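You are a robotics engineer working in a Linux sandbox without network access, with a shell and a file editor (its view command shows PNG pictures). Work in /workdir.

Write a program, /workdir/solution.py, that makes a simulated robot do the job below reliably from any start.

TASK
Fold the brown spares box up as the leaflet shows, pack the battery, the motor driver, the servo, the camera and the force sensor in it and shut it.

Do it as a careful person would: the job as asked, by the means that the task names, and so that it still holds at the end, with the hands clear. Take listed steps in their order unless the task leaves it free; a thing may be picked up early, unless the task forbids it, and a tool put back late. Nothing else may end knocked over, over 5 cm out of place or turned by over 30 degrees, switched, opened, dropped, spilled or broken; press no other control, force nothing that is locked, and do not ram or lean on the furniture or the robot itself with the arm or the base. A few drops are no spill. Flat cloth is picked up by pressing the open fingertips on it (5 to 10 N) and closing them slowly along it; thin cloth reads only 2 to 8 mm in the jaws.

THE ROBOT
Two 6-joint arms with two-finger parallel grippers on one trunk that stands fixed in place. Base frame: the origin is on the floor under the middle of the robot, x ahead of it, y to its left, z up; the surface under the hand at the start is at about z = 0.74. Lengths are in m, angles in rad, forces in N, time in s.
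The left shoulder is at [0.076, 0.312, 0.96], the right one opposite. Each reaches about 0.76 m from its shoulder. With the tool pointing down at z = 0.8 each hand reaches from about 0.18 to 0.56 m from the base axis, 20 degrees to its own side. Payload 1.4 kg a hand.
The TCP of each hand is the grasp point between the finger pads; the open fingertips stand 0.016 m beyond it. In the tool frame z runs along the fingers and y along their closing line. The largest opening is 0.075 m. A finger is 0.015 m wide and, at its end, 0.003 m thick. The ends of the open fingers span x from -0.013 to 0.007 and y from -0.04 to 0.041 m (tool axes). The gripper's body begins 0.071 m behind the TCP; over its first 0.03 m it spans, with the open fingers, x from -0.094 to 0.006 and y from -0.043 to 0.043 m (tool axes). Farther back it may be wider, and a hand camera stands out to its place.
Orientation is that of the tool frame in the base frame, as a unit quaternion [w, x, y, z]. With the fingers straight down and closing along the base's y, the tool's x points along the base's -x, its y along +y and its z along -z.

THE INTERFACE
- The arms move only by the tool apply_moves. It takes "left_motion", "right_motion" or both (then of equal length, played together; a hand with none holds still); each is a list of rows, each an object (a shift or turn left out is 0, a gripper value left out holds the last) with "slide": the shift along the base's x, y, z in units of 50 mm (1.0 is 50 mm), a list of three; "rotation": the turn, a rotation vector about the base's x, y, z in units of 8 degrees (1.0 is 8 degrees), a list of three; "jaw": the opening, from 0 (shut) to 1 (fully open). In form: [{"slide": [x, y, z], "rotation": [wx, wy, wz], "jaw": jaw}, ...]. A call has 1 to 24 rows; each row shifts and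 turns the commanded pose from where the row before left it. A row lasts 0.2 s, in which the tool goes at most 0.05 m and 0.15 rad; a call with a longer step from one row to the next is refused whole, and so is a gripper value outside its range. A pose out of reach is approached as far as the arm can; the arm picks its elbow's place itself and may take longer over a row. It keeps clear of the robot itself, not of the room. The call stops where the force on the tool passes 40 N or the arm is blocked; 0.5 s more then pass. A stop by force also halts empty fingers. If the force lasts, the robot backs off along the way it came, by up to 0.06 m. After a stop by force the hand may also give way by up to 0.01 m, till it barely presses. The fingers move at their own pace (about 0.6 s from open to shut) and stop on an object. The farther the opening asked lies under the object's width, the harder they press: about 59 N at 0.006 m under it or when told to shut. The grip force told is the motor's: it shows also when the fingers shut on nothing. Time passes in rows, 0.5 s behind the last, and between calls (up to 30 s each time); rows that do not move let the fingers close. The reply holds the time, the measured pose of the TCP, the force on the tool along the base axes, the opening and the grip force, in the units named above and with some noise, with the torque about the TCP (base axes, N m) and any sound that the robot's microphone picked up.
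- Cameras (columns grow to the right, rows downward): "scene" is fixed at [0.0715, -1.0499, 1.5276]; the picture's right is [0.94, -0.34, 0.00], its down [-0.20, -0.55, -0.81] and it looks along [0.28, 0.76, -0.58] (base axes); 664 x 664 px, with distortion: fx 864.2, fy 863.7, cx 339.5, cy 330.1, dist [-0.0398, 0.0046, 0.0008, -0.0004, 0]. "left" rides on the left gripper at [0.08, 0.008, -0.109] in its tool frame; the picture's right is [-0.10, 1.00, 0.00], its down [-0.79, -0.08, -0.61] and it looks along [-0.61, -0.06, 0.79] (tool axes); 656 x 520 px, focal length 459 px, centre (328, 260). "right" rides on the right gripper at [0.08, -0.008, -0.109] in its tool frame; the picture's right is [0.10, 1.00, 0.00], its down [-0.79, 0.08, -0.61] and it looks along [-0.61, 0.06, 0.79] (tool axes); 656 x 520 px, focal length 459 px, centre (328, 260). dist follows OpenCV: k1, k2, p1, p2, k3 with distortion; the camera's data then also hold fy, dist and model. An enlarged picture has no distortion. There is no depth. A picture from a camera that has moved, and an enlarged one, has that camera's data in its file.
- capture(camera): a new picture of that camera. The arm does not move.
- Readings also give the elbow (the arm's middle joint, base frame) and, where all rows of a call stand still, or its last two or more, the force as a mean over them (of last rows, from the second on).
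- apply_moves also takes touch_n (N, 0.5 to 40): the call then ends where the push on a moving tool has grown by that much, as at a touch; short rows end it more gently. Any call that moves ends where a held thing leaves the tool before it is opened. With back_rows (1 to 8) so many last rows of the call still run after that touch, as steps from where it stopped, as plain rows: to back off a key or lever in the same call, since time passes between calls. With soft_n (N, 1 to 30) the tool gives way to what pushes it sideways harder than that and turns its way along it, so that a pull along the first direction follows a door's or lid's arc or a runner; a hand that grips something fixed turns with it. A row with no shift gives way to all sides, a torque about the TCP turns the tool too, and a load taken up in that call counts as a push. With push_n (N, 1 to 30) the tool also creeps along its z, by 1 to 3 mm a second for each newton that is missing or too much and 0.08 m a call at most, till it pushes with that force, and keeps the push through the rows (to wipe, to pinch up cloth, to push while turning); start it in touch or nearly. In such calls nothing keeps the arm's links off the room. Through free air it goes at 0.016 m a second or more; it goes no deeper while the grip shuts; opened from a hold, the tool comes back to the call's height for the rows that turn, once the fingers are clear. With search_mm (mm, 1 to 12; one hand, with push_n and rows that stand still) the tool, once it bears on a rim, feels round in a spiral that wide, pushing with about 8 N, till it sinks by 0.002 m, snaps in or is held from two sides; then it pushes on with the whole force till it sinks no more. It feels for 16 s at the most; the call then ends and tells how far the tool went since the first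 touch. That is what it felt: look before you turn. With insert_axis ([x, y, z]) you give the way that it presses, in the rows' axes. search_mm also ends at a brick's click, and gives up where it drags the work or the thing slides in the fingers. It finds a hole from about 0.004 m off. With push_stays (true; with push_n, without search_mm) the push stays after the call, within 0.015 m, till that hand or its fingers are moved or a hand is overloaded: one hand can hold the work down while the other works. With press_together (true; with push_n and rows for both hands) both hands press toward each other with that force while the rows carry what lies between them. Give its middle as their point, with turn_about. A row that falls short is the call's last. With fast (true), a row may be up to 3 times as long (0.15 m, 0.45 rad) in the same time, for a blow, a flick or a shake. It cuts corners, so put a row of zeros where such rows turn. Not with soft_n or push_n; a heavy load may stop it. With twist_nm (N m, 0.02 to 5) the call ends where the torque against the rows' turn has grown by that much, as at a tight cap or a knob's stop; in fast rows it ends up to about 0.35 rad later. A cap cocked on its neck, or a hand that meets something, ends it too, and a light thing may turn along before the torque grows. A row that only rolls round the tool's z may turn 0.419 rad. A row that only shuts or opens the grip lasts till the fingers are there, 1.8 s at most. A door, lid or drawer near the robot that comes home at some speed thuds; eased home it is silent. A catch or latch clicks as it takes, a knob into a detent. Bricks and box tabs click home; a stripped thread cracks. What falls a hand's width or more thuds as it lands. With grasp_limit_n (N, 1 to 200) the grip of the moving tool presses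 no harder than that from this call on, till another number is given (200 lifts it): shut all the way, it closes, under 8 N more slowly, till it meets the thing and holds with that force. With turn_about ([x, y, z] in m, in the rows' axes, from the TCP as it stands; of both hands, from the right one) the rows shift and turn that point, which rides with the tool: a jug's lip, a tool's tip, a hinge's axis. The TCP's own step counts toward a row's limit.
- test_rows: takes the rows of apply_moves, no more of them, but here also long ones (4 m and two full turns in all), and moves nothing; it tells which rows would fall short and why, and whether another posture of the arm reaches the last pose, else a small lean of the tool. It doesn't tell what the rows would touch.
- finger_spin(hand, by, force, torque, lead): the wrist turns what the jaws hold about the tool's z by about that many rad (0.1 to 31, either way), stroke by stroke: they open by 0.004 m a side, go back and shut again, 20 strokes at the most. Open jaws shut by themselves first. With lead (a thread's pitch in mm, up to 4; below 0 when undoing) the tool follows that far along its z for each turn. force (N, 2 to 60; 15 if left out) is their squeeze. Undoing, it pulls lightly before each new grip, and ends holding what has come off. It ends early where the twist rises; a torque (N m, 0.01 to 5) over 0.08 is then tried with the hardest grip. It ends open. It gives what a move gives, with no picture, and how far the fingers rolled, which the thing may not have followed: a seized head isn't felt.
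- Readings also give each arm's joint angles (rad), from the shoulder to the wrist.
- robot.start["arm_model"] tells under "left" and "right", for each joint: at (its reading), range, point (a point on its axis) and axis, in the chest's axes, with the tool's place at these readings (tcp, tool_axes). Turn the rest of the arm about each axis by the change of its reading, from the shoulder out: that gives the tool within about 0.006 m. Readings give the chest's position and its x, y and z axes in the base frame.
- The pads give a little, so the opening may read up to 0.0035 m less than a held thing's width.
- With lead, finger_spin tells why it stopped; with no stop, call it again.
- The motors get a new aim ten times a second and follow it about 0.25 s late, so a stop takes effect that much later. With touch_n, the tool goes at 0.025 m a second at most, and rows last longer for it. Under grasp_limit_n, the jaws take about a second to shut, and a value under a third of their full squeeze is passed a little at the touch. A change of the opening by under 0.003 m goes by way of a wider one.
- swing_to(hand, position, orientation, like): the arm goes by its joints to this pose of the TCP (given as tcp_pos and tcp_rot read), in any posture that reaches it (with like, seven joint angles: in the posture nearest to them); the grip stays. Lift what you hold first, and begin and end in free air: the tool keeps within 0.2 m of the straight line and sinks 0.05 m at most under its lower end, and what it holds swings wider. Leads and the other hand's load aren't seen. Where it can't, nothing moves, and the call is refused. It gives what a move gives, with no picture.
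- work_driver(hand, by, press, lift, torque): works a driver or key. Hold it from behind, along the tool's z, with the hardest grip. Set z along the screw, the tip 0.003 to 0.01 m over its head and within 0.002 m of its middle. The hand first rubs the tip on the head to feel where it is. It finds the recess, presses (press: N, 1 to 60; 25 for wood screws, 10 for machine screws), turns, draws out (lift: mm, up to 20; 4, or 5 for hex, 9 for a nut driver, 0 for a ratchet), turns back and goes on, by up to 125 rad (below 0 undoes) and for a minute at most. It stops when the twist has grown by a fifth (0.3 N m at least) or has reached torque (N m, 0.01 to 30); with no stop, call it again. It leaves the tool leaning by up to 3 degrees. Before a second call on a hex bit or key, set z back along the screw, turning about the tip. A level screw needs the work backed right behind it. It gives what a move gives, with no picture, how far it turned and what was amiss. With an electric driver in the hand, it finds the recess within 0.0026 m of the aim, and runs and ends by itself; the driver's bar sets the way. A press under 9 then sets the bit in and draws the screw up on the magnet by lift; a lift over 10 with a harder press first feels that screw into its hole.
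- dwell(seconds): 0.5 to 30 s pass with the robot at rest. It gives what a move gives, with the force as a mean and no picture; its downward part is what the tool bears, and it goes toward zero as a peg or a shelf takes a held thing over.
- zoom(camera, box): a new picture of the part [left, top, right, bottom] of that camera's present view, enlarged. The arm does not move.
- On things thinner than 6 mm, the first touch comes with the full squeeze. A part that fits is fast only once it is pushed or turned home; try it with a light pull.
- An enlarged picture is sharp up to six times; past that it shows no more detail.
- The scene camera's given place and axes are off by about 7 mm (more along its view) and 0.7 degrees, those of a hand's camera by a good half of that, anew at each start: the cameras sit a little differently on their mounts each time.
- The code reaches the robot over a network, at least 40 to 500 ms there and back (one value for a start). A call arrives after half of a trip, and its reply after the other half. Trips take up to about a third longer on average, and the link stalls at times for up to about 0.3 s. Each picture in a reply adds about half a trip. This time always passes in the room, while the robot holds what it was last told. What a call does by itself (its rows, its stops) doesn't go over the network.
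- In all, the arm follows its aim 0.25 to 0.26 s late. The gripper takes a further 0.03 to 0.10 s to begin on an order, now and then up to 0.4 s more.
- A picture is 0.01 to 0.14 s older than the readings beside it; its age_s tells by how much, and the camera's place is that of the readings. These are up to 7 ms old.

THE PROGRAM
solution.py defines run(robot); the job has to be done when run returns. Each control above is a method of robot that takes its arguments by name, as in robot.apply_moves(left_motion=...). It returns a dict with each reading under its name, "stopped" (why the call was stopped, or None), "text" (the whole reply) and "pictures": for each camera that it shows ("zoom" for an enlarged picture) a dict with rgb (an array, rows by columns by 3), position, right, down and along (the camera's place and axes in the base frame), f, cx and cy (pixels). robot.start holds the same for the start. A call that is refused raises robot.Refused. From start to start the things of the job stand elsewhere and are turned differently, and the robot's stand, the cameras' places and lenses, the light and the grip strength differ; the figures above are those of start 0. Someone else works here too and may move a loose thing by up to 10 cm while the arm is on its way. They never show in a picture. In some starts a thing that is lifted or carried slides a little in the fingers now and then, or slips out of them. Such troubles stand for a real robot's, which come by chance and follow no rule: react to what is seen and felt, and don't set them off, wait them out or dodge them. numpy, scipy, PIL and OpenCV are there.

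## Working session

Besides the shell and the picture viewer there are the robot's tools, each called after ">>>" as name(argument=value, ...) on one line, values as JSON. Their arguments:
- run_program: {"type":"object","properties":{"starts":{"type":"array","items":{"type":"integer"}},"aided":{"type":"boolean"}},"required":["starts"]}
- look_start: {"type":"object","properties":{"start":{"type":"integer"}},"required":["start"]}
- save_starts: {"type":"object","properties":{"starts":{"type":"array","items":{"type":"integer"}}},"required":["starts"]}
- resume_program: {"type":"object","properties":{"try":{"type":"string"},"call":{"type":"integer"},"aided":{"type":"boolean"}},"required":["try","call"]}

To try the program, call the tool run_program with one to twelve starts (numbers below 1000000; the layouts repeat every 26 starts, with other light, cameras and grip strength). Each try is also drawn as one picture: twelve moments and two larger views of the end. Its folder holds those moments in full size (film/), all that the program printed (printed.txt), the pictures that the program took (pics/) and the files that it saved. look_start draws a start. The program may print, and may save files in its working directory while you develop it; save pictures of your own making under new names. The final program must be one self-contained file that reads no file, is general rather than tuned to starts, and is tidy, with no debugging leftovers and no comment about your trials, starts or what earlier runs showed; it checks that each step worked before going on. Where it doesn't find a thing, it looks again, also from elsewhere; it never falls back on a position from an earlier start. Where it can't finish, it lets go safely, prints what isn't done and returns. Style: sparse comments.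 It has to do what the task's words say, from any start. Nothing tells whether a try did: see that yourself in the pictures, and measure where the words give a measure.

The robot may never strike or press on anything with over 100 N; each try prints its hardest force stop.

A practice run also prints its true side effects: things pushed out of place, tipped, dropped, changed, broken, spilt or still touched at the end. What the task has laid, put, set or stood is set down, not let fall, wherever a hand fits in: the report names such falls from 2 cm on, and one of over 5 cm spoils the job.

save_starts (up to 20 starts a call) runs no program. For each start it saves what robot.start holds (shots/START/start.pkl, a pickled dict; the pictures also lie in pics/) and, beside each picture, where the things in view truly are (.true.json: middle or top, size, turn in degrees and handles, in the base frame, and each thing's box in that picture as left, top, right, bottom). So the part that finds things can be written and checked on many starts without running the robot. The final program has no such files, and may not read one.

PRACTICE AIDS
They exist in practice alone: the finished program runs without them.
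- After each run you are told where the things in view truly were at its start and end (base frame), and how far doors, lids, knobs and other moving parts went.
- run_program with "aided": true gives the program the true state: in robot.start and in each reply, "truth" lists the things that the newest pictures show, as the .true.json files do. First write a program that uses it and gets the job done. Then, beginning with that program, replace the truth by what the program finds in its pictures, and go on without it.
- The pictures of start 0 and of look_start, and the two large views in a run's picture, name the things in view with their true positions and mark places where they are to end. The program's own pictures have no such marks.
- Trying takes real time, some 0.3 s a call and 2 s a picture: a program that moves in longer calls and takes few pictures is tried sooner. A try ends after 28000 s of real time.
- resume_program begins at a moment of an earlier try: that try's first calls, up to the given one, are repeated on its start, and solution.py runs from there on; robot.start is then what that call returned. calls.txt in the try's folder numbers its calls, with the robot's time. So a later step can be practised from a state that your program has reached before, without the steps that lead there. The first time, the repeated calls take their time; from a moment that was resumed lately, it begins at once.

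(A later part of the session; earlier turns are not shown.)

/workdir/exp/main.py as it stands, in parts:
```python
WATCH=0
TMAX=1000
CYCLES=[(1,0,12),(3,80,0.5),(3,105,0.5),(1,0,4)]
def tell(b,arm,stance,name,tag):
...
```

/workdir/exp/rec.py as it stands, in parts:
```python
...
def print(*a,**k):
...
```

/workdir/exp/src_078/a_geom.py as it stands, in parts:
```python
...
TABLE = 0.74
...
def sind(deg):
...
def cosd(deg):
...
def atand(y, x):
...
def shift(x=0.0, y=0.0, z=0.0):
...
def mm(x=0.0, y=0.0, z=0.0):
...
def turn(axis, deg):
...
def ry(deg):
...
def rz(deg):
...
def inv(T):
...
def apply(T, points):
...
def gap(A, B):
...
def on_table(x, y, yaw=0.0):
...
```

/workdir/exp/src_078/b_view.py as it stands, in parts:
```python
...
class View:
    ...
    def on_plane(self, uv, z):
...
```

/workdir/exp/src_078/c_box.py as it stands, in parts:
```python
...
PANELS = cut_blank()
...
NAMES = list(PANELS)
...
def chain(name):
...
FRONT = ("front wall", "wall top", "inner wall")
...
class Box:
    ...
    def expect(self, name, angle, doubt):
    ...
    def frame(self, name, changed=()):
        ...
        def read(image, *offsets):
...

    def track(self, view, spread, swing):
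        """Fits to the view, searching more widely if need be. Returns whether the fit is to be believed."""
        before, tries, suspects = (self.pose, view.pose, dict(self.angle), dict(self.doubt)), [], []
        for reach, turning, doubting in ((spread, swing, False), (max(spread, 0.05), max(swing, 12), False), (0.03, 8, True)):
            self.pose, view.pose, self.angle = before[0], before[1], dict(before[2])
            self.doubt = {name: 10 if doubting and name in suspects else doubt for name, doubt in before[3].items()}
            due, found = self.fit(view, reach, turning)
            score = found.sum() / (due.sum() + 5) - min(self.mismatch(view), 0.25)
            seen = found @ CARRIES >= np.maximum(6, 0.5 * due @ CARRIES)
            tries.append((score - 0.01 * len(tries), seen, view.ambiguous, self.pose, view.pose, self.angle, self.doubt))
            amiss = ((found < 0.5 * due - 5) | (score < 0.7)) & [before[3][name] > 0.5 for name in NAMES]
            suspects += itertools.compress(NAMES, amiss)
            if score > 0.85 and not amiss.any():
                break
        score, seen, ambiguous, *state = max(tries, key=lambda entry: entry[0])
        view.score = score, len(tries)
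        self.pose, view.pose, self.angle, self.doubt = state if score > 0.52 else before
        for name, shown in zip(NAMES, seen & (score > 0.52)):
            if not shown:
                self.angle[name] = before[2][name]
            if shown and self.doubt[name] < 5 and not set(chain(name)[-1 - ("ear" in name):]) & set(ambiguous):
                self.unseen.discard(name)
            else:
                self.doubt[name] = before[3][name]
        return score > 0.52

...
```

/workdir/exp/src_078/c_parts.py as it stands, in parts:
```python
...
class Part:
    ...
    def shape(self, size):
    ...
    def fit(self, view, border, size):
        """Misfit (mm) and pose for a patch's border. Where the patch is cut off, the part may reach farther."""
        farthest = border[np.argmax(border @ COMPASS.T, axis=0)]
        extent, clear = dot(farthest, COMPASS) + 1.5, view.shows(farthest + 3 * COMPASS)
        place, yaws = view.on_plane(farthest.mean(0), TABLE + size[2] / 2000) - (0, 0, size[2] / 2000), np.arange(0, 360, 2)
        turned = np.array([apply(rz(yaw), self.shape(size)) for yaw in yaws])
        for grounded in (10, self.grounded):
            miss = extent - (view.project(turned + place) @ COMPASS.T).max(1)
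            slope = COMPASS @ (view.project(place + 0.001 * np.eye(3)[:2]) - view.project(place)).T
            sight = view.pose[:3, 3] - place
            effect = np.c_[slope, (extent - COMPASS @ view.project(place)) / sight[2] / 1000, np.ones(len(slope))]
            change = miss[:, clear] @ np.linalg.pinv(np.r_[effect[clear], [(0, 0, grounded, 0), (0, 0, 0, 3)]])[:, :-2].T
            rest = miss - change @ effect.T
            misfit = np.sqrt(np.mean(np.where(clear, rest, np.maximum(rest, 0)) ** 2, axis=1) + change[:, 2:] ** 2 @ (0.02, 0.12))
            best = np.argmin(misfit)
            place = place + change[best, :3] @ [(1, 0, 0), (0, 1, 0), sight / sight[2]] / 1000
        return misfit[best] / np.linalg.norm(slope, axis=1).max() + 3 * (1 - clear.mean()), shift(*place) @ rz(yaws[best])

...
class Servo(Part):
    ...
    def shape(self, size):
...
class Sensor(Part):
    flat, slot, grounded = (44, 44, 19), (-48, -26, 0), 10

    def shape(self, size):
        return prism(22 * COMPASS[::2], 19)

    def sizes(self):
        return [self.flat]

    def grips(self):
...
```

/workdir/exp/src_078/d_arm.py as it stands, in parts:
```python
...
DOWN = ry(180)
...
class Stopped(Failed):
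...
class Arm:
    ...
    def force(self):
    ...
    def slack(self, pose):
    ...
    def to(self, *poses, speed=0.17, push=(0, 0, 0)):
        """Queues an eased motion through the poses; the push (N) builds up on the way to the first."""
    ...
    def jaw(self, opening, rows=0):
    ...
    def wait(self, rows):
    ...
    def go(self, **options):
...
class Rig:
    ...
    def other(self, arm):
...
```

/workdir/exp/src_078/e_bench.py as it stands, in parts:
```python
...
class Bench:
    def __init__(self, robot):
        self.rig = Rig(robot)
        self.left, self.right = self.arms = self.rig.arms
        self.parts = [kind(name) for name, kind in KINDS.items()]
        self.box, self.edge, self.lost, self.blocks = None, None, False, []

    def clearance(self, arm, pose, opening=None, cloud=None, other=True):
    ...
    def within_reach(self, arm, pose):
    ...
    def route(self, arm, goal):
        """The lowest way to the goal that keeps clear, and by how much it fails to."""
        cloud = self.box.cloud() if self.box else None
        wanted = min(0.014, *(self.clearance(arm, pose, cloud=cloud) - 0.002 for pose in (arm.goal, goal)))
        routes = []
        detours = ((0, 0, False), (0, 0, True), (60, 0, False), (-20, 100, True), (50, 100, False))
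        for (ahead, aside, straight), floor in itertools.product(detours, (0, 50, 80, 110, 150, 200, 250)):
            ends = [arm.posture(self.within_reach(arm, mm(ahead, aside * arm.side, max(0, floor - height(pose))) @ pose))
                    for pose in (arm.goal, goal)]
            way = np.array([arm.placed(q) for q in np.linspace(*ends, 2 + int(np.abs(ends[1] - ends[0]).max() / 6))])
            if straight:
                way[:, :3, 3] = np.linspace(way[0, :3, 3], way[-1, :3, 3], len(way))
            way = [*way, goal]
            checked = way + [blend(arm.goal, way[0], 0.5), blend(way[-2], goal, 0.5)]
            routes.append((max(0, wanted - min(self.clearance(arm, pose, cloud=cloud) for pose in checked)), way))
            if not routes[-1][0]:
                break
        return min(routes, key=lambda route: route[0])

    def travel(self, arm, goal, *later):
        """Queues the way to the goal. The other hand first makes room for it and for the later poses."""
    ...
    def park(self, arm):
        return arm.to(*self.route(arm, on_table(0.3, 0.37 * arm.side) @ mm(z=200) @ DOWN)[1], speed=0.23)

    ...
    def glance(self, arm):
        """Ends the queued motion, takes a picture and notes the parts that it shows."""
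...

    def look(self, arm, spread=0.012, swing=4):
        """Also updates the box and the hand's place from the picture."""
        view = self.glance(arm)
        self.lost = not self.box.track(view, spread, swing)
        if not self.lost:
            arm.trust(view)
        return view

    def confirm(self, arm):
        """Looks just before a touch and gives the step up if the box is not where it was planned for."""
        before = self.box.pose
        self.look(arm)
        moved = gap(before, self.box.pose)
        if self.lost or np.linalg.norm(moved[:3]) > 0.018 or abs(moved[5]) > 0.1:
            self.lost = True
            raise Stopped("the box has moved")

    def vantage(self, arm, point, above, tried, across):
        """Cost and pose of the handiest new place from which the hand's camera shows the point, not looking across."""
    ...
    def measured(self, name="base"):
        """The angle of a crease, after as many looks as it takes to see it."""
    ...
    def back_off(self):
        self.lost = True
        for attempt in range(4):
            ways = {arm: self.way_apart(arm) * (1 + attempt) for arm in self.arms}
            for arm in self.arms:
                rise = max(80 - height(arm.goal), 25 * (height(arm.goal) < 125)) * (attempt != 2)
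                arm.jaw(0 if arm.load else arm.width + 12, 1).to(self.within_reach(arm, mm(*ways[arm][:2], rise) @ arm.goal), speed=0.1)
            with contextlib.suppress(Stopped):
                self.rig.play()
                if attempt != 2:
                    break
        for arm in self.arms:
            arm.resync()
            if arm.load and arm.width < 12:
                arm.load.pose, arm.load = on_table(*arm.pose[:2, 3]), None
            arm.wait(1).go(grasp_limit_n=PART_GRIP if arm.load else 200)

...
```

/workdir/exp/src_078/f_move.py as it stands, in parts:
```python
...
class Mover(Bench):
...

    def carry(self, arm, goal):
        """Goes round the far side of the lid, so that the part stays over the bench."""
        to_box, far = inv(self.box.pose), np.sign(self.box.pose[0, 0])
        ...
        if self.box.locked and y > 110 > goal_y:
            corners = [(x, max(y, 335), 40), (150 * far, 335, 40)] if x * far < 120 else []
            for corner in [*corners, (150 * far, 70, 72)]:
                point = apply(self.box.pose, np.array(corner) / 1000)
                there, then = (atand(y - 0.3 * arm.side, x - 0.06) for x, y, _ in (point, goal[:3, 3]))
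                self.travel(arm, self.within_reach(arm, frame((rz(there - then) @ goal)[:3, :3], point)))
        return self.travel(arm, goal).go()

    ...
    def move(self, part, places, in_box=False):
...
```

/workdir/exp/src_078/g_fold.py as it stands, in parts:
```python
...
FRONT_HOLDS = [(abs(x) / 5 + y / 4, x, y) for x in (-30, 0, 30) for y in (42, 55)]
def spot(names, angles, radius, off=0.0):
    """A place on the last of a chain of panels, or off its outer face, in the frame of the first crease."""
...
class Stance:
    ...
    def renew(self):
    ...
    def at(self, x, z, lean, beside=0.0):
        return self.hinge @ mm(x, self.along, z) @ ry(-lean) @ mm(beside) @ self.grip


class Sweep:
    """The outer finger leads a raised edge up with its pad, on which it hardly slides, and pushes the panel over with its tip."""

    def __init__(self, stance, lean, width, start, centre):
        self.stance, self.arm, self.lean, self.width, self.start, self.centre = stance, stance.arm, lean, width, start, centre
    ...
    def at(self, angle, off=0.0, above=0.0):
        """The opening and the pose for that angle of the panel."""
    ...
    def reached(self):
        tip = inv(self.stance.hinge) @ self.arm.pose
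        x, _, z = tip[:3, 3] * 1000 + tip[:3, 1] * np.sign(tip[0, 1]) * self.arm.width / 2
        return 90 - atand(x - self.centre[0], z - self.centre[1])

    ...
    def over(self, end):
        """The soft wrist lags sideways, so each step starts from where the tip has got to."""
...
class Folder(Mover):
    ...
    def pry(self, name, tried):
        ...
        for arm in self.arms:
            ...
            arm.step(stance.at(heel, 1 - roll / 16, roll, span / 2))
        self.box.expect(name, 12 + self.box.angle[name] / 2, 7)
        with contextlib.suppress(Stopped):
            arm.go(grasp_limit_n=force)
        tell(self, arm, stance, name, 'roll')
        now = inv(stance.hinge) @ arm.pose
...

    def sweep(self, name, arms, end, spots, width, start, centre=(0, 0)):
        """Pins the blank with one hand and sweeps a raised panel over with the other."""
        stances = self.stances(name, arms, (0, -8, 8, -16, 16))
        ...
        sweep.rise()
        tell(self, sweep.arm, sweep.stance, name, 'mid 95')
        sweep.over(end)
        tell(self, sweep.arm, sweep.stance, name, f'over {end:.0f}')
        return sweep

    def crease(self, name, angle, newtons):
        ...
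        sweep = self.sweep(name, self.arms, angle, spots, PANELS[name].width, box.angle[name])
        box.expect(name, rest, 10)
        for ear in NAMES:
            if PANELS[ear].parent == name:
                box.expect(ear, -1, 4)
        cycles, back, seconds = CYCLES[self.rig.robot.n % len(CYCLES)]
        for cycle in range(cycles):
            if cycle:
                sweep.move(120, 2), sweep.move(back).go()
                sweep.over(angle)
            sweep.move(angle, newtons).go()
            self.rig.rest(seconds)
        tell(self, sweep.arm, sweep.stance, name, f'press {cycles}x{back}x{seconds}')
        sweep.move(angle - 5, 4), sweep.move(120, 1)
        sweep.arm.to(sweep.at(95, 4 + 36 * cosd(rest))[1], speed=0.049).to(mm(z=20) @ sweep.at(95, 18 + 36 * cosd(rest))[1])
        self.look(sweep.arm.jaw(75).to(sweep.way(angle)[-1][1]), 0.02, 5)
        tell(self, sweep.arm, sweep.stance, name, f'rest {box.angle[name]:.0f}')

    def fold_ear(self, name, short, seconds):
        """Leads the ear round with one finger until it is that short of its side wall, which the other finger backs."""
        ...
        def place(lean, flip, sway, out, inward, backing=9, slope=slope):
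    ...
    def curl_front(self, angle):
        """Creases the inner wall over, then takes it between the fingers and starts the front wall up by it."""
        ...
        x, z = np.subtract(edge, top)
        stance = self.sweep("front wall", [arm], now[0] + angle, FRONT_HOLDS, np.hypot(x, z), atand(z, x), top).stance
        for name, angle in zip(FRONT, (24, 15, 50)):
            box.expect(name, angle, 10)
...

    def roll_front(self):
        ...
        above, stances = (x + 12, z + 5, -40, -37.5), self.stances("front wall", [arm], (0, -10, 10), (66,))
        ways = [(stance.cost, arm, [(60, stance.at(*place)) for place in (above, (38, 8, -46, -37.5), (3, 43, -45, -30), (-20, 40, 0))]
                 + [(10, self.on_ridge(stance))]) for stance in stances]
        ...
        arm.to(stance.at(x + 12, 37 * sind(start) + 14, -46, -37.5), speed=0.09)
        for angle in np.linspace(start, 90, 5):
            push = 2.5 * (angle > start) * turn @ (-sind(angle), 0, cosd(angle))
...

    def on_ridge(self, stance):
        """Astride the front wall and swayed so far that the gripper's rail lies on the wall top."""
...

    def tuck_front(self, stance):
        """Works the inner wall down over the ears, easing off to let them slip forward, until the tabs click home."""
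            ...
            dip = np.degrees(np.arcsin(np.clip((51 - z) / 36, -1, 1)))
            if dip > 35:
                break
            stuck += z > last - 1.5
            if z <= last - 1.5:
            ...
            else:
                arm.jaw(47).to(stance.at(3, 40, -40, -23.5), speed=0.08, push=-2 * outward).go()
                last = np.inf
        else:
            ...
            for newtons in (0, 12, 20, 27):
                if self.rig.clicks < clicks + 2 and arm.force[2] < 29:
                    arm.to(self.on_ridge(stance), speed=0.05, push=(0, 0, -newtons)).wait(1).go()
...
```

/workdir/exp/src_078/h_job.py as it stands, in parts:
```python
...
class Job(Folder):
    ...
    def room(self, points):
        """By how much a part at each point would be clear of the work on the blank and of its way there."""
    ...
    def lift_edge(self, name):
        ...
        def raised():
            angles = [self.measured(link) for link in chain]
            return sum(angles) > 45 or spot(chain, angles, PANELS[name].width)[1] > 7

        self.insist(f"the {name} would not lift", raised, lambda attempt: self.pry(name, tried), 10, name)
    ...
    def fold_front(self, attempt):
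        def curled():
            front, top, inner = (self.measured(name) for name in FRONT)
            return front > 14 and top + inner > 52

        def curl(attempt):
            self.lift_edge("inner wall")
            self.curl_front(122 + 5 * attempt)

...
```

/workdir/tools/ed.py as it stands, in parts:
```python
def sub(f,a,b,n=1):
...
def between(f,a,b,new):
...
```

```bash
cd /workdir && ./py - <<'E'
import sys;sys.path.insert(0,'tools')
from ed import *
P,B,M,G,H,C='c_parts.py','e_bench.py','f_move.py','g_fold.py','h_job.py','c_box.py'
sub(P,"        return misfit[best] / np.linalg.norm(slope, axis=1).max() + 3 * (1 - clear.mean()), shift(*place) @ rz(yaws[best])",
"        place[2] = max(place[2], TABLE - 0.003)\n        return misfit[best] / np.linalg.norm(slope, axis=1).max() + 3 * (1 - clear.mean()), shift(*place) @ rz(self.yaws[best])")
sub(P,"""        place, yaws = view.on_plane(farthest.mean(0), TABLE + size[2] / 2000) - (0, 0, size[2] / 2000), np.arange(0, 360, 2)
        turned = np.array([apply(rz(yaw), self.shape(size)) for yaw in yaws])""","""        place = view.on_plane(farthest.mean(0), TABLE + size[2] / 2000) - (0, 0, size[2] / 2000)
        turned = np.array([apply(rz(yaw), self.shape(size)) for yaw in self.yaws])""")
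sub(P,"    flat, slot, grounded = (44, 44, 19), (-48, -26, 0), 10","    flat, slot, grounded, yaws = (44, 44, 19), (-48, -26, 0), 10, [0]")
sub(C,"def track(self, view, spread, swing):","def track(self, view, spread, swing, least):")
sub(C,"score > 0.52","score > least",0)
sub(B,"self.box, self.edge, self.lost, self.blocks = None, None, False, []","self.box, self.edge, self.lost, self.blocks, self.alarms = None, None, False, [], []")
sub(B,'''        """Also updates the box and the hand's place from the picture."""
        view = self.glance(arm)
        self.lost = not self.box.track(view, spread, swing)
''','''        """Also updates the box and the hand's place from the picture."""
        view = self.glance(arm)
        self.lost = not self.box.track(view, spread, swing, least)
''')
sub(B,"def look(self, arm, spread=0.012, swing=4):","def look(self, arm, spread=0.012, swing=4, least=0.52):")
sub(B,'''        before = self.box.pose
        self.look(arm)
        moved = gap(before, self.box.pose)
        if self.lost or np.linalg.norm(moved[:3]) > 0.018 or abs(moved[5]) > 0.1:
            self.lost = True
''','''        before = self.box.pose
        # Being back at the place of an alarm means that the box had not moved and that the view from here is poor.
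        poor = any(np.linalg.norm(gap(place, arm.goal)[:3]) < 0.012 for place in self.alarms)
        self.look(arm, least=0.35 if poor else 0.52)
        moved = gap(before, self.box.pose)
        if self.lost or np.linalg.norm(moved[:3]) > 0.018 or abs(moved[5]) > 0.1:
            self.lost, self.alarms = True, [*self.alarms[-2:], arm.goal]
''')
between(B,'''        """The lowest way to the goal''','''        routes = []''','''        """The lowest way to the goal that keeps clear, and by how much it fails to. Near its ends it may be as tight as they are."""
        cloud = self.box.cloud() if self.box else None
        tight = [(end, self.clearance(arm, end, cloud=cloud) - 0.002) for end in (arm.goal, goal)]

        def lack(pose):
            wanted = min(0.014, *(room + 0.06 * np.linalg.norm(gap(end, pose) * (1, 1, 1, 0.1, 0.1, 0.1)) for end, room in tight))
            return max(0, wanted - self.clearance(arm, pose, cloud=cloud))

''')
sub(B,"routes.append((max(0, wanted - min(self.clearance(arm, pose, cloud=cloud) for pose in checked)), way))","routes.append((max(map(lack, checked)), way))")
sub(B,"rise = max(80 - height(arm.goal), 25 * (height(arm.goal) < 125)) * (attempt != 2)","rise = max((80 if arm.load else 120) - height(arm.goal), 25 * (height(arm.goal) < 125)) * (attempt != 2)")
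between(M,"            for corner in [*corners","        return self.travel(arm, goal).go()",'''            for corner in [*corners, (150 * far, 70, 72)]:
                self.travel(arm, self.passing(arm, corner, goal))
''')
sub(M,"    def carry(self, arm, goal):",'''    def passing(self, arm, corner, goal):
        """A free pose at or over a corner of the way, given in the box's frame, turned toward the goal if there is room."""
        cloud, poses = self.box.cloud(), []
        for (wider, higher), model in itertools.product(((1, 0), (1.08, 0), (1.08, 25), (1.08, 60), (1, 100), (1, 150)), (goal, arm.goal)):
            point = apply(self.box.pose, (np.multiply(corner, (wider, wider, 1)) + (0, 0, higher)) / 1000)
            there, then = (atand(y - 0.3 * arm.side, x - 0.06) for x, y, _ in (point, model[:3, 3]))
            poses.append(self.within_reach(arm, frame((rz(there - then) @ model)[:3, :3], point)))
        return max(poses, key=lambda pose: min(0.016, self.clearance(arm, pose, cloud=cloud, other=False), arm.slack(pose) / 100))

    def carry(self, arm, goal):''')
# pry prior
sub(G,'''        self.box.expect(name, 12 + self.box.angle[name] / 2, 7)
        with contextlib.suppress(Stopped):
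            arm.go(grasp_limit_n=force)
''','''        with contextlib.suppress(Stopped):
            arm.go(grasp_limit_n=force)
        slipped = "wing" in name and arm.width < width - 11
        self.box.expect(name, (2 if slipped else 13) + self.box.angle[name] / 2, 6)
''')
# sweep
sub(G,'''        tell(self, sweep.arm, sweep.stance, name, 'mid 95')
        sweep.over(end)
        tell(self, sweep.arm, sweep.stance, name, f'over {end:.0f}')
        return sweep
''','''        tell(self, sweep.arm, sweep.stance, name, 'mid 95')
        return sweep
''')
sub(G,'"""Pins the blank with one hand and sweeps a raised panel over with the other."""','"""Pins the blank with one hand and sweeps a raised panel upright with the other."""')
between(G,"        box.expect(name, rest, 10)\n","        sweep.arm.to(sweep.at(95, 4 + 36",'''        for ear in NAMES:
            if PANELS[ear].parent == name:
                box.expect(ear, -1, 4)
        if "wing" in name:
            # So far from the hand that pins it, the blank may have turned.
            box.expect(name, 82, 12)
            self.look(sweep.arm)
            sweep.stance.renew()
        risen = "wing" not in name or box.angle[name] > 55
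        box.expect(name, rest if risen else 15, 10)
        if risen:
            sweep.over(angle)
            tell(self, sweep.arm, sweep.stance, name, f'over {angle:.0f}')
            sweep.move(angle, newtons).wait(6).go()
            tell(self, sweep.arm, sweep.stance, name, f'press 1')
            sweep.move(angle - 5, 4), sweep.move(120, 1)
''')
sub(G,'''        stance = self.sweep("front wall", [arm], now[0] + angle, FRONT_HOLDS, np.hypot(x, z), atand(z, x), top).stance
''','''        sweep = self.sweep("front wall", [arm], now[0] + angle, FRONT_HOLDS, np.hypot(x, z), atand(z, x), top)
        sweep.over(now[0] + angle)
        stance = sweep.stance
        tell(self, arm, stance, "front wall", f'over {angle:.0f}')
''')
# roll_front
sub(G,"(38, 8, -46, -37.5), (3, 43, -45, -30), (-20, 40, 0))]","(38, 8, -46, -37.5), (3, 43, -56, -30), (-20, 40, 0))]")
between(G,"        for angle in np.linspace(start, 90, 5):","    def on_ridge",'''        for angle, lean in zip(np.linspace(start, 90, 5), (-46, -46, -47, -51, -56)):
            push = 3 * (angle > start) * turn @ (-sind(angle), 0, cosd(angle))
            arm.to(stance.at(*spot(FRONT[:1], [angle], max(39, 25 + angle / 5), 3), lean, -37.5), speed=0.049, push=push).go()
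        for height in (43, 45, 47):
            for newtons in (4.5, 6):
                if stance.finger()[0] > 6:
                    arm.to(stance.at(3, height, -56, -37.5), speed=0.049, push=newtons * turn @ (-1, 0, 0.5)).wait(1).go()
            arm.jaw(42).to(stance.at(3, height, -56, -21), speed=0.049, push=-3 * turn[:, 0]).go(grasp_limit_n=12)
            if arm.width < 45:
                return self.tuck_front(stance)
            arm.jaw(75).to(stance.at(3, height + 2, -56, -37.5), speed=0.049, push=4.5 * turn @ (-1, 0, 0.5)).go()
        raise Stopped("the jaws catch the inner wall's edge")

''')
sub(G,"        for height in (43, 45, 47):","        for z in (43, 45, 47):")
for a in ("stance.at(3, height, -56, -37.5)","stance.at(3, height, -56, -21)","stance.at(3, height + 2, -56, -37.5)"): sub(G,a,a.replace('height','z'))
sub(G,'''        return self.hinge @ mm(x, self.along, z) @ ry(-lean) @ mm(beside) @ self.grip
''','''        return self.hinge @ mm(x, self.along, z) @ ry(-lean) @ mm(beside) @ self.grip

    def finger(self):
        """Where the outer fingertip has got to."""
        tip = inv(self.hinge) @ self.arm.pose
        return (tip[:3, 3] * 1000 + tip[:3, 1] * np.sign(tip[0, 1]) * self.arm.width / 2)[::2]
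''')
sub(G,'''        tip = inv(self.stance.hinge) @ self.arm.pose
        x, _, z = tip[:3, 3] * 1000 + tip[:3, 1] * np.sign(tip[0, 1]) * self.arm.width / 2
''','''        x, z = self.stance.finger()
''')
sub(G,'''                arm.jaw(47).to(stance.at(3, 40, -40, -23.5), speed=0.08, push=-2 * outward).go()
''','''                arm.jaw(47).to(stance.at(3, 40, -40, -23.5), speed=0.08, push=-2 * outward).go(grasp_limit_n=200)
''')
sub(G,'''            if dip > 35:
                break
''','''            if arm.width > arm.opening + 4:
                arm.jaw(75, 3).go()
                raise Stopped("the jaws catch the inner wall's edge")
            if dip > 35:
                break
''')
sub(G,"if self.rig.clicks < clicks + 2 and arm.force[2] < 29:","if self.rig.clicks < clicks + 2 and arm.force[2] < 29 and arm.width < 16:")
sub(H,'''            front, top, inner = (self.measured(name) for name in FRONT)
            return front > 14 and top + inner > 52
''','''            return self.measured("front wall") > 14 and self.measured("inner wall") + self.box.angle["wall top"] > 50
''')
sub(H,"self.curl_front(122 + 5 * attempt)","self.curl_front(128 + 4 * attempt)")
sub(H,'''            angles = [self.measured(link) for link in chain]
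            return sum(angles) > 45 or spot(chain, angles, PANELS[name].width)[1] > 7
''','''            self.measured(chain[0]), self.measured(name)
            angles = [self.box.angle[link] for link in chain]
            return sum(angles) > 45 or spot(chain, angles, PANELS[name].width)[1] > 7.8
''')
E
sed -n 1,31p src/c_parts.py
```

```text
# The parts. Sizes and their places in the box are in mm.

COMPASS = np.c_[cosd(np.arange(0, 360, 10)), sind(np.arange(0, 360, 10))]


def prism(outline, height):
    return np.array([(x, y, z) for x, y in outline for z in (0, height)]) / 1000


def oblong(length, width):
    return [(x * (length - a) / 2, y * (width - b) / 2) for x in (-1, 1) for y in (-1, 1) for a, b in ((0, 3), (3, 0))]


class Part:
    """A loose part. It is found by its colour and placed by fitting its shape to the patch's outline."""

    flat, slot, grounded = None, None, 0.4

    def __init__(self, name):
        self.name, self.size, self.pose, self.lying, self.packed = name, self.flat, None, False, False

    def shape(self, size):
        return prism(oblong(*size[:2]), size[2])

    def sizes(self):
        length, width, height = self.flat
        return (length, width, height), (length, height, width)

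    def marked(self, view, patch, pose):
        return True
```

```bash
cd /workdir && ./py - <<'E'
import sys;sys.path.insert(0,'tools')
from ed import *
sub('c_parts.py',"    flat, slot, grounded = None, None, 0.4","    flat, slot, grounded, yaws = None, None, 0.4, range(0, 360, 2)")
E
sed -i 's/^TMAX=1000/TMAX=1350/; /^CYCLES/d' exp/main.py; cat tools/dry2.py | head -60; (time ./py tools/dry2.py all 0 1 5) 2>&1 | tail -60 | cut -c1-200
```

```text
# whole-job kinematic dry run on a known layout
from dry import *
import builtins
def world(s):
    S=pickle.load(open('/workdir/set.pkl','rb'))[s];return S['T']
def job(T,seed=0):
    b=make(Job,*T['brown spares box']['centre'][:2],T['brown spares box']['yaw'],seed)
    for p in b.parts: p.pose=on_table(*T[p.name]['centre'][:2],T[p.name]['yaw']);p.lying=True
    return b
class V: pass
def glance(s,arm):
    s.rig.play();v=V();v.parts=[p for p in s.parts if p not in(s.left.load,s.right.load)]
    for p in v.parts: p.lying=True
    return v
def look(s,arm,*a):
    v=glance(s,arm);v.parts=[];s.box.unseen.clear();s.lost=False;return v
Bench.glance=glance;Bench.look=look;Arm.trust=lambda s,v:None
Box.mismatch=lambda s,v:0
_w=Arm.width
_bg=Mover.best_grasp
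def bg(s,part,places):
    t=time.time();arm,h=_bg(s,part,places);arm.fake=h.span;CPU.append(time.time()-t);return arm,h
Mover.best_grasp=bg;CPU=[]
_put=Mover.put
def put(s,arm,*a): _put(s,arm,*a);arm.fake=0
Mover.put=put
Arm.width=property(lambda s:max(getattr(s,'fake',0)-2,_w.fget(s)))
_r=Folder.roll_front
def r(s):
    _r(s);s.box.lock()
Folder.roll_front=r
if __name__=='__main__':
  for n in map(int,sys.argv[2:]):
    print('=== layout',n);b=job(world(n));b.edge=[.23,.33,.33,.28,.18,.23,.28,.23,.23,.18,.28,.28,.18][n];t=time.time();CPU.clear();R=b.rig.robot
    try:
        b.lay_out();b.make_room(0.005);print('room',b.room(np.array([p.pose[:3,3] for p in b.parts])).round(3),[p.pose[:2,3].round(2).tolist() for p in b.parts],R.t)
        if sys.argv[1]=='all': b.fold_tray();b.fold_lid()
        else:
            b.settle();b.box.lock();b.box.angle.update({'left back ear':90,'right back ear':90,'left wing':95,'right wing':95,'flap':37,'back wall':36})
        t1=R.t;b.fill();t2=R.t;print([((inv(b.box.pose)@p.pose)[:2,3]*1e3).round().tolist()+[round(heading(inv(b.box.pose)@p.pose))] for p in b.parts]);b.close();b.retire()
        print('sim',round(t1),round(t2-t1),round(R.t-t2),'cpu',round(time.time()-t),'plan',np.round(max(CPU),1))
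    except Failed as e: print('FAILED',e)
=== layout 0
site 0.23 [380.  30.] [-54.587   24.0719  91.0887 116.5909 -65.8769] [ 443.  382.  536.  402.  472. -353.  286. -376.  426.  291.]
pick battery left [443. 382.] -148.0 {'turned': 180, 'span': np.float64(33.0), 'pitch': 0, 'sway': 0, 'opening': np.float64(57.0)}
pick force sensor left [426. 291.] -47.0 {'turned': 0, 'span': 44, 'pitch': 0, 'sway': 0, 'opening': 68}
room [0.032 0.024 0.091 0.117 0.032] [[0.44, 0.47], [0.54, 0.4], [0.47, -0.35], [0.29, -0.38], [0.34, 0.47]] 35.6
Traceback (most recent call last):
  File "/workdir/tools/dry2.py", line 37, in <module>
    if sys.argv[1]=='all': b.fold_tray();b.fold_lid()
                           ~~~~~~~~~~~^^
  File "<string>", line 2061, in fold_tray
  File "<string>", line 2035, in stand_up
  File "<string>", line 2025, in lift_edge
  File "<string>", line 1994, in insist
  File "<string>", line 2015, in settle
  File "<string>", line 1996, in insist
  File "<string>", line 2015, in <lambda>
  File "<string>", line 1591, in drag
  File "<string>", line 1137, in confirm
TypeError: look() got an unexpected keyword argument 'least'

real	0m1.889s
user	0m1.850s
sys	0m0.210s
```

```bash
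cd /workdir && sed -i 's/^def look(s,arm,\*a):/def look(s,arm,*a,**k):/' tools/dry2.py && cat >> tools/dry2.py <<'E'
E
./py - <<'E'
s=open('/workdir/tools/dry2.py').read()
s=s.replace("if __name__=='__main__':","""_pry=Folder.pry
def pry(s,name,tried): _pry(s,name,tried);s.box.angle[name]=max(15,s.box.angle[name])
Folder.pry=pry
_rt=Bench.route
def rt(s,arm,goal):
    t=time.time();l,w=_rt(s,arm,goal)
    c=min(s.clearance(arm,p,cloud=s.box.cloud()) for p in w)
    if l>0 or c<0: print(f'  route {arm.name} lack {l*1e3:.0f} clear {c*1e3:.0f} cpu {time.time()-t:.1f}',np.round((inv(s.box.pose)@goal)[:3,3]*1e3))
    return l,w
Bench.route=rt
if __name__=='__main__':""")
open('/workdir/tools/dry2.py','w').write(s)
E
(./py tools/dry2.py all 0 1 5 2 > /tmp/a.txt 2>&1 &  ./py tools/dry2.py all 9 10 11 12 > /tmp/b.txt 2>&1; wait); cat /tmp/a.txt /tmp/b.txt | grep -v "^pick\|^Q\|^hold\|^site\|^packed\|^room\|^shut\|^\[\[" | cut -c1-160
```

```text
=== layout 0
  route left lack 0 clear -44 cpu 0.7 [-108.    0.   29.]
  route left lack 0 clear -17 cpu 0.1 [108.  -0.  29.]
  route left lack 0 clear -16 cpu 0.1 [-86. 337. 200.]
  route left lack 0 clear -9 cpu 0.1 [ 0. 60. 43.]
  route left lack 0 clear -67 cpu 0.2 [-95. 230.  29.]
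  route right lack 0 clear -89 cpu 0.5 [-40.  35.  77.]
  route left lack 0 clear -12 cpu 0.4 [150.  70.  72.]
sim 535 119 70 cpu 41 plan 0.9
=== layout 1
  route left lack 0 clear -21 cpu 2.5 [-107.   50.   29.]
  route left lack 0 clear -3 cpu 0.1 [107.   0.  29.]
REACH the hands cannot both reach the blank
  route left lack 0 clear -3 cpu 0.2 [ 0. 60. 43.]
  route right lack 9 clear -55 cpu 2.6 [-55.  55.  43.]
  route left lack 0 clear -12 cpu 0.1 [-68. 106.  91.]
  route right lack 0 clear 14 cpu 2.0 [ 170. -233.   48.]
  route right lack 0 clear -65 cpu 0.6 [-38.  31.  79.]
  route left lack 0 clear -52 cpu 0.2 [150.  70.  72.]
sim 566 116 71 cpu 46 plan 0.4
=== layout 5
  route right lack 0 clear -65 cpu 0.3 [ 95. 230.  29.]
  route left lack 0 clear -58 cpu 1.1 [33. 32. 80.]
  route right lack 0 clear -30 cpu 0.1 [-150.   70.   72.]
  route left lack 0 clear -61 cpu 0.6 [-49. -26.  78.]
sim 515 113 68 cpu 43 plan 0.3
=== layout 2
  route left lack 0 clear -49 cpu 1.2 [-107.   25.   29.]
  route left lack 0 clear -16 cpu 0.1 [-114.  341.  200.]
  route left lack 0 clear -7 cpu 0.1 [ 0. 60. 43.]
  route left lack 0 clear -58 cpu 0.1 [ 0. 60. 43.]
  route right lack 0 clear -67 cpu 0.5 [-20.  55.  43.]
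  route left lack 0 clear -12 cpu 0.1 [-68. 106.  91.]
  route right lack 0 clear -78 cpu 0.3 [-40.  35.  77.]
  route left lack 0 clear -54 cpu 0.1 [150.  70.  72.]
sim 548 116 71 cpu 30 plan 0.2
=== layout 9
  route left lack 0 clear -37 cpu 0.2 [107.   0.  29.]
  route right lack 0 clear -4 cpu 0.6 [-125. -402.  200.]
  route right lack 0 clear -4 cpu 3.0 [-125. -402.  200.]
  route left lack 0 clear -67 cpu 0.3 [-95. 230.  29.]
  route right lack 0 clear -4 cpu 2.5 [ -75. -358.  200.]
  route right lack 0 clear -4 cpu 0.5 [ -75. -358.  200.]
  route right lack 0 clear -4 cpu 0.5 [ -75. -358.  200.]
  route left lack 0 clear -12 cpu 0.7 [150.  70.  72.]
  route right lack 0 clear -4 cpu 0.5 [ -75. -358.  200.]
  route right lack 0 clear -4 cpu 0.5 [ -75. -358.  200.]
sim 556 122 72 cpu 50 plan 0.9
=== layout 10
  route left lack 0 clear -61 cpu 0.2 [-107.    0.   29.]
  route left lack 0 clear -46 cpu 0.2 [107.  50.  29.]
  route left lack 0 clear -16 cpu 0.2 [-78. 341. 200.]
  route left lack 0 clear -9 cpu 0.1 [ 0. 60. 43.]
  route right lack 0 clear -70 cpu 0.5 [-20.  55.  43.]
  route right lack 0 clear -84 cpu 0.1 [-40.  35.  77.]
  route left lack 0 clear -38 cpu 0.2 [150.  70.  72.]
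sim 562 110 70 cpu 44 plan 1.6
=== layout 11
  route left lack 14 clear -38 cpu 2.2 [-108.    0.   29.]
  route left lack 0 clear -45 cpu 0.3 [108.   0.  29.]
  route right lack 0 clear -19 cpu 1.7 [-55. -55.  43.]
  route left lack 0 clear -98 cpu 0.2 [ -14. -156.   29.]
  route right lack 0 clear -69 cpu 0.5 [-20.  55.  43.]
  route right lack 0 clear -46 cpu 0.2 [-40.  35.  77.]
  route left lack 0 clear -19 cpu 0.1 [150.  70.  72.]
sim 580 109 72 cpu 46 plan 0.1
=== layout 12
  route left lack 0 clear -43 cpu 0.6 [-108.    0.   29.]
  route right lack 0 clear -30 cpu 0.4 [ -85. -410.  200.]
  route right lack 0 clear -30 cpu 0.5 [ -85. -410.  200.]
  route right lack 0 clear -30 cpu 0.7 [ -85. -410.  200.]
  route right lack 0 clear -30 cpu 0.4 [-122. -121.   59.]
  route left lack 0 clear -9 cpu 0.1 [ 0. 60. 43.]
  route right lack 0 clear -30 cpu 0.4 [ -85. -410.  200.]
  route left lack 0 clear -67 cpu 0.2 [-95. 230.  29.]
  route right lack 0 clear -30 cpu 2.3 [ -74. -358.  200.]
  route right lack 0 clear -30 cpu 0.5 [ -74. -358.  200.]
  route right lack 0 clear -30 cpu 0.4 [ -74. -358.  200.]
  route left lack 0 clear -12 cpu 0.1 [150.  70.  72.]
  route right lack 0 clear -30 cpu 0.4 [ -74. -358.  200.]
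  route right lack 0 clear -0 cpu 0.3 [ -14. -132.   91.]
  route right lack 0 clear -30 cpu 0.4 [ -74. -358.  200.]
sim 542 115 72 cpu 42 plan 0.5
```

```bash
cd /workdir && ./py - <<'E'
import sys;sys.path.insert(0,'tools')
from ed import *
sub('e_bench.py',"        return arm.to(*self.route(arm, on_table(0.3, 0.37 * arm.side) @ mm(z=200) @ DOWN)[1], speed=0.23)",
"""        places = [on_table(0.3, y * arm.side) @ mm(z=z) @ DOWN for y, z in ((0.37, 200), (0.35, 250))]
        place = max(places, key=lambda pose: min(0.01, self.clearance(arm, pose, other=False)))
        return arm.to(*self.route(arm, self.within_reach(arm, place))[1], speed=0.23)""")
E
./py tools/dry2.py all 12 2>&1 | grep -v "^pick\|^Q\|^hold\|^site\|^packed\|^room\|^shut\|^\[\[" | cut -c1-160; ./mk main
```

```text
=== layout 12
  route left lack 0 clear -43 cpu 0.6 [-108.    0.   29.]
  route right lack 0 clear 10 cpu 1.7 [ -85. -390.  250.]
  route right lack 0 clear 10 cpu 2.3 [ -85. -390.  250.]
  route right lack 0 clear 10 cpu 3.9 [111. -50.  36.]
  route right lack 2 clear 10 cpu 3.9 [ -85. -390.  250.]
  route left lack 0 clear -9 cpu 0.1 [ 0. 60. 43.]
  route right lack 0 clear 10 cpu 2.0 [ -85. -390.  250.]
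  route right lack 4 clear 10 cpu 3.4 [-55. 185.  43.]
  route left lack 0 clear -67 cpu 0.3 [-95. 230.  29.]
  route right lack 4 clear 10 cpu 3.0 [ -74. -338.  250.]
  route right lack 4 clear 10 cpu 2.3 [-20.  55.  43.]
  route right lack 1 clear 10 cpu 4.0 [-55. 155.  43.]
  route right lack 1 clear 10 cpu 4.0 [-55. 155.  43.]
  route right lack 2 clear 8 cpu 1.9 [ -74. -338.  250.]
  route right lack 5 clear 8 cpu 1.5 [-123. -227.   49.]
  route right lack 1 clear 10 cpu 1.5 [-123. -227.   49.]
  route left lack 0 clear -12 cpu 0.1 [150.  70.  72.]
  route right lack 4 clear 7 cpu 1.5 [ -14. -132.   91.]
  route right lack 0 clear 10 cpu 2.0 [ -74. -338.  250.]
sim 540 115 71 cpu 73 plan 0.5
```

```bash
cd /workdir && sed -i 's/((0.37, 200), (0.35, 250))/((0.37, 200), (0.35, 260))/; s/            if not routes\[-1\]\[0\]:/            if routes[-1][0] < 0.001:/' src/e_bench.py && ./py tools/dry2.py all 12 2>&1 | tail -1; ./mk main
```

```text
sim 538 113 71 cpu 51 plan 0.6
```

>>> run_program(starts=[26,27,28,29,31,33,34,36,37,38], aided=true)

```text
start 26: the program ran to its end; ended at 538 s after 215 calls; force stops 0; side effects: none; picture: runs/079_start26/film.png
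truly, at the start (base frame, m): brown spares box middle [0.412, -0.065, 0.741], turned 19.0 degrees; battery middle [0.443, 0.382, 0.749], turned -148.0 degrees; brown spares box inside top [0.411, -0.064, 0.743], turned 19.0 degrees; motor driver middle [0.536, 0.402, 0.749], turned 115.0 degrees; servo middle [0.472, -0.353, 0.75], turned 67.0 degrees; camera middle [0.286, -0.376, 0.75], turned 87.0 degrees; force sensor middle [0.426, 0.291, 0.749], turned -47.0 degrees; brown spares box left side middle [0.302, -0.102, 0.741], turned to 0.0 degrees (shut 90.0, open 0.0); brown spares box lid middle [0.343, 0.14, 0.741], turned to 0.0 degrees (shut 90.0, open 0.0); brown spares box lid flap middle [0.31, 0.235, 0.741], turned to 0.0 degrees (shut 90.0, open 0.0); brown spares box right lid wing middle [0.442, 0.176, 0.741], turned to 0.0 degrees (shut 90.0, open 0.0); brown spares box left back ear middle [0.267, 0.002, 0.741], turned to 0.0 degrees (shut 90.0, open 0.0); brown spares box left front ear middle [0.338, -0.209, 0.741], turned to -0.0 degrees (shut 90.0, open 0.0); brown spares box back wall middle [0.376, 0.04, 0.741], turned to -0.0 degrees (shut 90.0, open 0.0); brown spares box left lid wing middle [0.242, 0.109, 0.741], turned to 0.0 degrees (shut 90.0, open 0.0); brown spares box front wall middle [0.447, -0.17, 0.741], turned to -0.0 degrees (shut 90.0, open 0.0)
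truly, at the end (base frame, m): brown spares box middle [0.385, 0.14, 0.741], turned 12.0 degrees; brown spares box inside top [0.385, 0.142, 0.743], turned 12.0 degrees; servo middle [0.472, -0.353, 0.75], turned 67.0 degrees; camera middle [0.286, -0.376, 0.75], turned 87.0 degrees; brown spares box lid middle [0.342, 0.352, 0.741], turned to 0.0 degrees (shut 90.0, open 0.0); brown spares box left lid wing middle [0.238, 0.334, 0.742], turned to 0.2 degrees (shut 90.0, open 0.0); brown spares box lid flap middle [0.322, 0.451, 0.742], turned to 0.2 degrees (shut 90.0, open 0.0); brown spares box left back ear middle [0.3, 0.206, 0.771], turned to 91.9 degrees (shut 90.0, open 0.0); brown spares box back wall middle [0.363, 0.248, 0.741], turned to -0.0 degrees (shut 90.0, open 0.0); brown spares box right back ear middle [0.438, 0.235, 0.771], turned to 90.2 degrees (shut 90.0, open 0.0); brown spares box left side middle [0.29, 0.12, 0.765], turned to 76.7 degrees (shut 90.0, open 0.0); brown spares box right side middle [0.48, 0.159, 0.765], turned to 77.1 degrees (shut 90.0, open 0.0); brown spares box left front ear middle [0.336, 0.039, 0.771], turned to 79.4 degrees (shut 90.0, open 0.0); brown spares box inner wall middle [0.408, 0.029, 0.806], turned to 56.6 degrees (shut 90.0, open 0.0); brown spares box right front ear middle [0.47, 0.068, 0.771], turned to 81.0 degrees (shut 90.0, open 0.0); brown spares box front wall middle [0.406, 0.04, 0.76], turned to 49.6 degrees (shut 90.0, open 0.0)
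truly, parts that move: brown spares box left side turns from 90 (shut) to 0 (open) degrees: 0 at the start, 0 to 140.4 on the way, 76.7 at the end; brown spares box lid turns from 90 (shut) to 0 (open) degrees: 0 at the start, -0.1 to 0.1 on the way, 0 at the end; brown spares box lid flap turns from 90 (shut) to 0 (open) degrees: 0 at the start, 0 to 0.2 on the way, 0.2 at the end; brown spares box right lid wing turns from 90 (shut) to 0 (open) degrees: 0 at the start, 0 to 0.2 on the way, 0.2 at the end; brown spares box left back ear turns from 90 (shut) to 0 (open) degrees: 0 at the start, -12.1 to 172 on the way, 91.9 at the end; brown spares box left front ear turns from 90 (shut) to 0 (open) degrees: -0 at the start, -12.1 to 144.8 on the way, 79.4 at the end; brown spares box back wall turns from 90 (shut) to 0 (open) degrees: -0 at the start, -0.6 to 0.3 on the way, -0 at the end; brown spares box left lid wing turns from 90 (shut) to 0 (open) degrees: 0 at the start, 0 to 0.2 on the way, 0.2 at the end

start 27: the program ran to its end; ended at 1351 s after 646 calls; force stops 1, the hardest at 40 N; side effects: none; picture: runs/079_start27/film.png
truly, at the start (base frame, m): brown spares box middle [0.545, 0.104, 0.741], turned 17.0 degrees; battery middle [0.515, 0.478, 0.749], turned -34.0 degrees; brown spares box inside top [0.545, 0.106, 0.743], turned 17.0 degrees; motor driver middle [0.658, 0.487, 0.749], turned -159.0 degrees; servo middle [0.411, -0.229, 0.75], turned -115.0 degrees; camera middle [0.488, -0.173, 0.75], turned -130.0 degrees; force sensor middle [0.635, 0.397, 0.749], turned 128.0 degrees; brown spares box left side middle [0.435, 0.07, 0.741], turned to 0.0 degrees (shut 90.0, open 0.0); brown spares box left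 front ear middle [0.468, -0.038, 0.741], turned to -0.0 degrees (shut 90.0, open 0.0); brown spares box left back ear middle [0.402, 0.175, 0.741], turned to 0.0 degrees (shut 90.0, open 0.0); brown spares box lid flap middle [0.451, 0.407, 0.741], turned to 0.0 degrees (shut 90.0, open 0.0); brown spares box front wall middle [0.578, -0.002, 0.741], turned to -0.0 degrees (shut 90.0, open 0.0); brown spares box wall top middle [0.586, -0.028, 0.741], turned to -0.0 degrees (shut 90.0, open 0.0); brown spares box inner wall middle [0.594, -0.054, 0.741], turned to 0.0 degrees (shut 90.0, open 0.0); brown spares box left lid wing middle [0.379, 0.282, 0.741], turned to 0.0 degrees (shut 90.0, open 0.0); brown spares box back wall middle [0.512, 0.21, 0.741], turned to -0.0 degrees (shut 90.0, open 0.0)
truly, at the end (base frame, m): brown spares box middle [0.456, 0.0, 0.742], turned -2.0 degrees; battery middle [0.515, 0.478, 0.749], turned -34.0 degrees; brown spares box inside top [0.456, 0.002, 0.743], turned -2.0 degrees; motor driver middle [0.658, 0.487, 0.749], turned -159.0 degrees; servo middle [0.595, -0.223, 0.75], turned -59.0 degrees; camera middle [0.533, -0.216, 0.75], turned 89.0 degrees; force sensor middle [0.635, 0.397, 0.749], turned 128.0 degrees; brown spares box left lid wing middle [0.36, 0.224, 0.743], turned to 3.3 degrees (shut 90.0, open 0.0); brown spares box wall top middle [0.453, -0.083, 0.79], turned to 80.2 degrees (shut 90.0, open 0.0); brown spares box lid middle [0.466, 0.216, 0.741], turned to 0.0 degrees (shut 90.0, open 0.0); brown spares box inner wall middle [0.453, -0.08, 0.767], turned to 98.9 degrees (shut 90.0, open 0.0); brown spares box front wall middle [0.453, -0.087, 0.766], turned to 89.5 degrees (shut 90.0, open 0.0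); brown spares box lid flap middle [0.47, 0.317, 0.742], turned to 0.5 degrees (shut 90.0, open 0.0); brown spares box left back ear middle [0.395, 0.086, 0.766], turned to 89.9 degrees (shut 90.0, open 0.0); brown spares box back wall middle [0.461, 0.111, 0.742], turned to -0.1 degrees (shut 90.0, open 0.0); brown spares box left side middle [0.364, 0.004, 0.766], turned to 88.7 degrees (shut 90.0, open 0.0)
truly, parts that move: brown spares box left side turns from 90 (shut) to 0 (open) degrees: 0 at the start, 0 to 138.9 on the way, 88.7 at the end; brown spares box left front ear turns from 90 (shut) to 0 (open) degrees: -0 at the start, -8.9 to 145.8 on the way, 89.6 at the end; brown spares box left back ear turns from 90 (shut) to 0 (open) degrees: 0 at the start, -8.9 to 91.7 on the way, 89.9 at the end; brown spares box lid flap turns from 90 (shut) to 0 (open) degrees: 0 at the start, 0 to 0.5 on the way, 0.5 at the end; brown spares box front wall turns from 90 (shut) to 0 (open) degrees: -0 at the start, -0.5 to 93.6 on the way, 89.5 at the end; brown spares box wall top turns from 90 (shut) to 0 (open) degrees: -0 at the start, -1.2 to 82.8 on the way, 80.2 at the end; brown spares box inner wall turns from 90 (shut) to 0 (open) degrees: 0 at the start, 0 to 120.3 on the way, 98.9 at the end; brown spares box left lid wing turns from 90 (shut) to 0 (open) degrees: 0 at the start, 0 to 3.3 on the way, 3.3 at the end

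start 28: the program ran to its end; ended at 1285 s after 504 calls; force stops 2, the hardest at 40 N; side effects: none; picture: runs/079_start28/film.png
truly, at the start (base frame, m): brown spares box middle [0.471, -0.113, 0.741], turned -18.0 degrees; battery middle [0.364, 0.109, 0.749], turned -49.0 degrees; brown spares box inside top [0.471, -0.112, 0.743], turned -18.0 degrees; motor driver middle [0.625, 0.242, 0.749], turned 14.0 degrees; servo middle [0.374, -0.364, 0.75], turned -76.0 degrees; camera middle [0.563, -0.426, 0.75], turned 99.0 degrees; force sensor middle [0.663, 0.368, 0.749], turned 91.0 degrees; brown spares box left front ear middle [0.326, -0.184, 0.741], turned to -0.0 degrees (shut 90.0, open 0.0); brown spares box left side middle [0.361, -0.077, 0.741], turned to 0.0 degrees (shut 90.0, open 0.0); brown spares box front wall middle [0.436, -0.219, 0.741], turned to -0.0 degrees (shut 90.0, open 0.0); brown spares box wall top middle [0.428, -0.245, 0.741], turned to -0.0 degrees (shut 90.0, open 0.0); brown spares box inner wall middle [0.419, -0.27, 0.741], turned to 0.0 degrees (shut 90.0, open 0.0); brown spares box left back ear middle [0.395, 0.027, 0.741], turned to 0.0 degrees (shut 90.0, open 0.0); brown spares box back wall middle [0.505, -0.008, 0.741], turned to -0.0 degrees (shut 90.0, open 0.0); brown spares box right front ear middle [0.546, -0.256, 0.741], turned to -0.0 degrees (shut 90.0, open 0.0); brown spares box right side middle [0.581, -0.149, 0.741], turned to 0.0 degrees (shut 90.0, open 0.0)
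truly, at the end (base frame, m): brown spares box middle [0.417, -0.017, 0.741], turned 1.0 degrees; battery middle [0.451, 0.02, 0.752], turned 2.0 degrees; brown spares box inside top [0.417, -0.015, 0.743], turned 1.0 degrees; motor driver middle [0.419, -0.051, 0.752], turned -89.0 degrees; servo middle [0.375, 0.018, 0.753], turned 2.0 degrees; force sensor middle [0.754, 0.404, 0.749], turned 89.0 degrees; brown spares box lid flap middle [0.412, 0.246, 0.885], turned to 35.3 degrees (shut 90.0, open 0.0); brown spares box left lid wing middle [0.327, 0.164, 0.835], turned to 91.1 degrees (shut 90.0, open 0.0); brown spares box lid middle [0.413, 0.174, 0.818], turned to -0.3 degrees (shut 90.0, open 0.0); brown spares box right lid wing middle [0.498, 0.167, 0.835], turned to 98.2 degrees (shut 90.0, open 0.0); brown spares box wall top middle [0.419, -0.1, 0.79], turned to 77.7 degrees (shut 90.0, open 0.0); brown spares box front wall middle [0.419, -0.104, 0.766], turned to 89.5 degrees (shut 90.0, open 0.0); brown spares box left back ear middle [0.35, 0.064, 0.766], turned to 90.8 degrees (shut 90.0, open 0.0); brown spares box back wall middle [0.415, 0.089, 0.756], turned to 36.6 degrees (shut 90.0, open 0.0); brown spares box left side middle [0.325, -0.019, 0.766], turned to 88.6 degrees (shut 90.0, open 0.0); brown spares box right back ear middle [0.48, 0.067, 0.766], turned to 91.0 degrees (shut 90.0, open 0.0)
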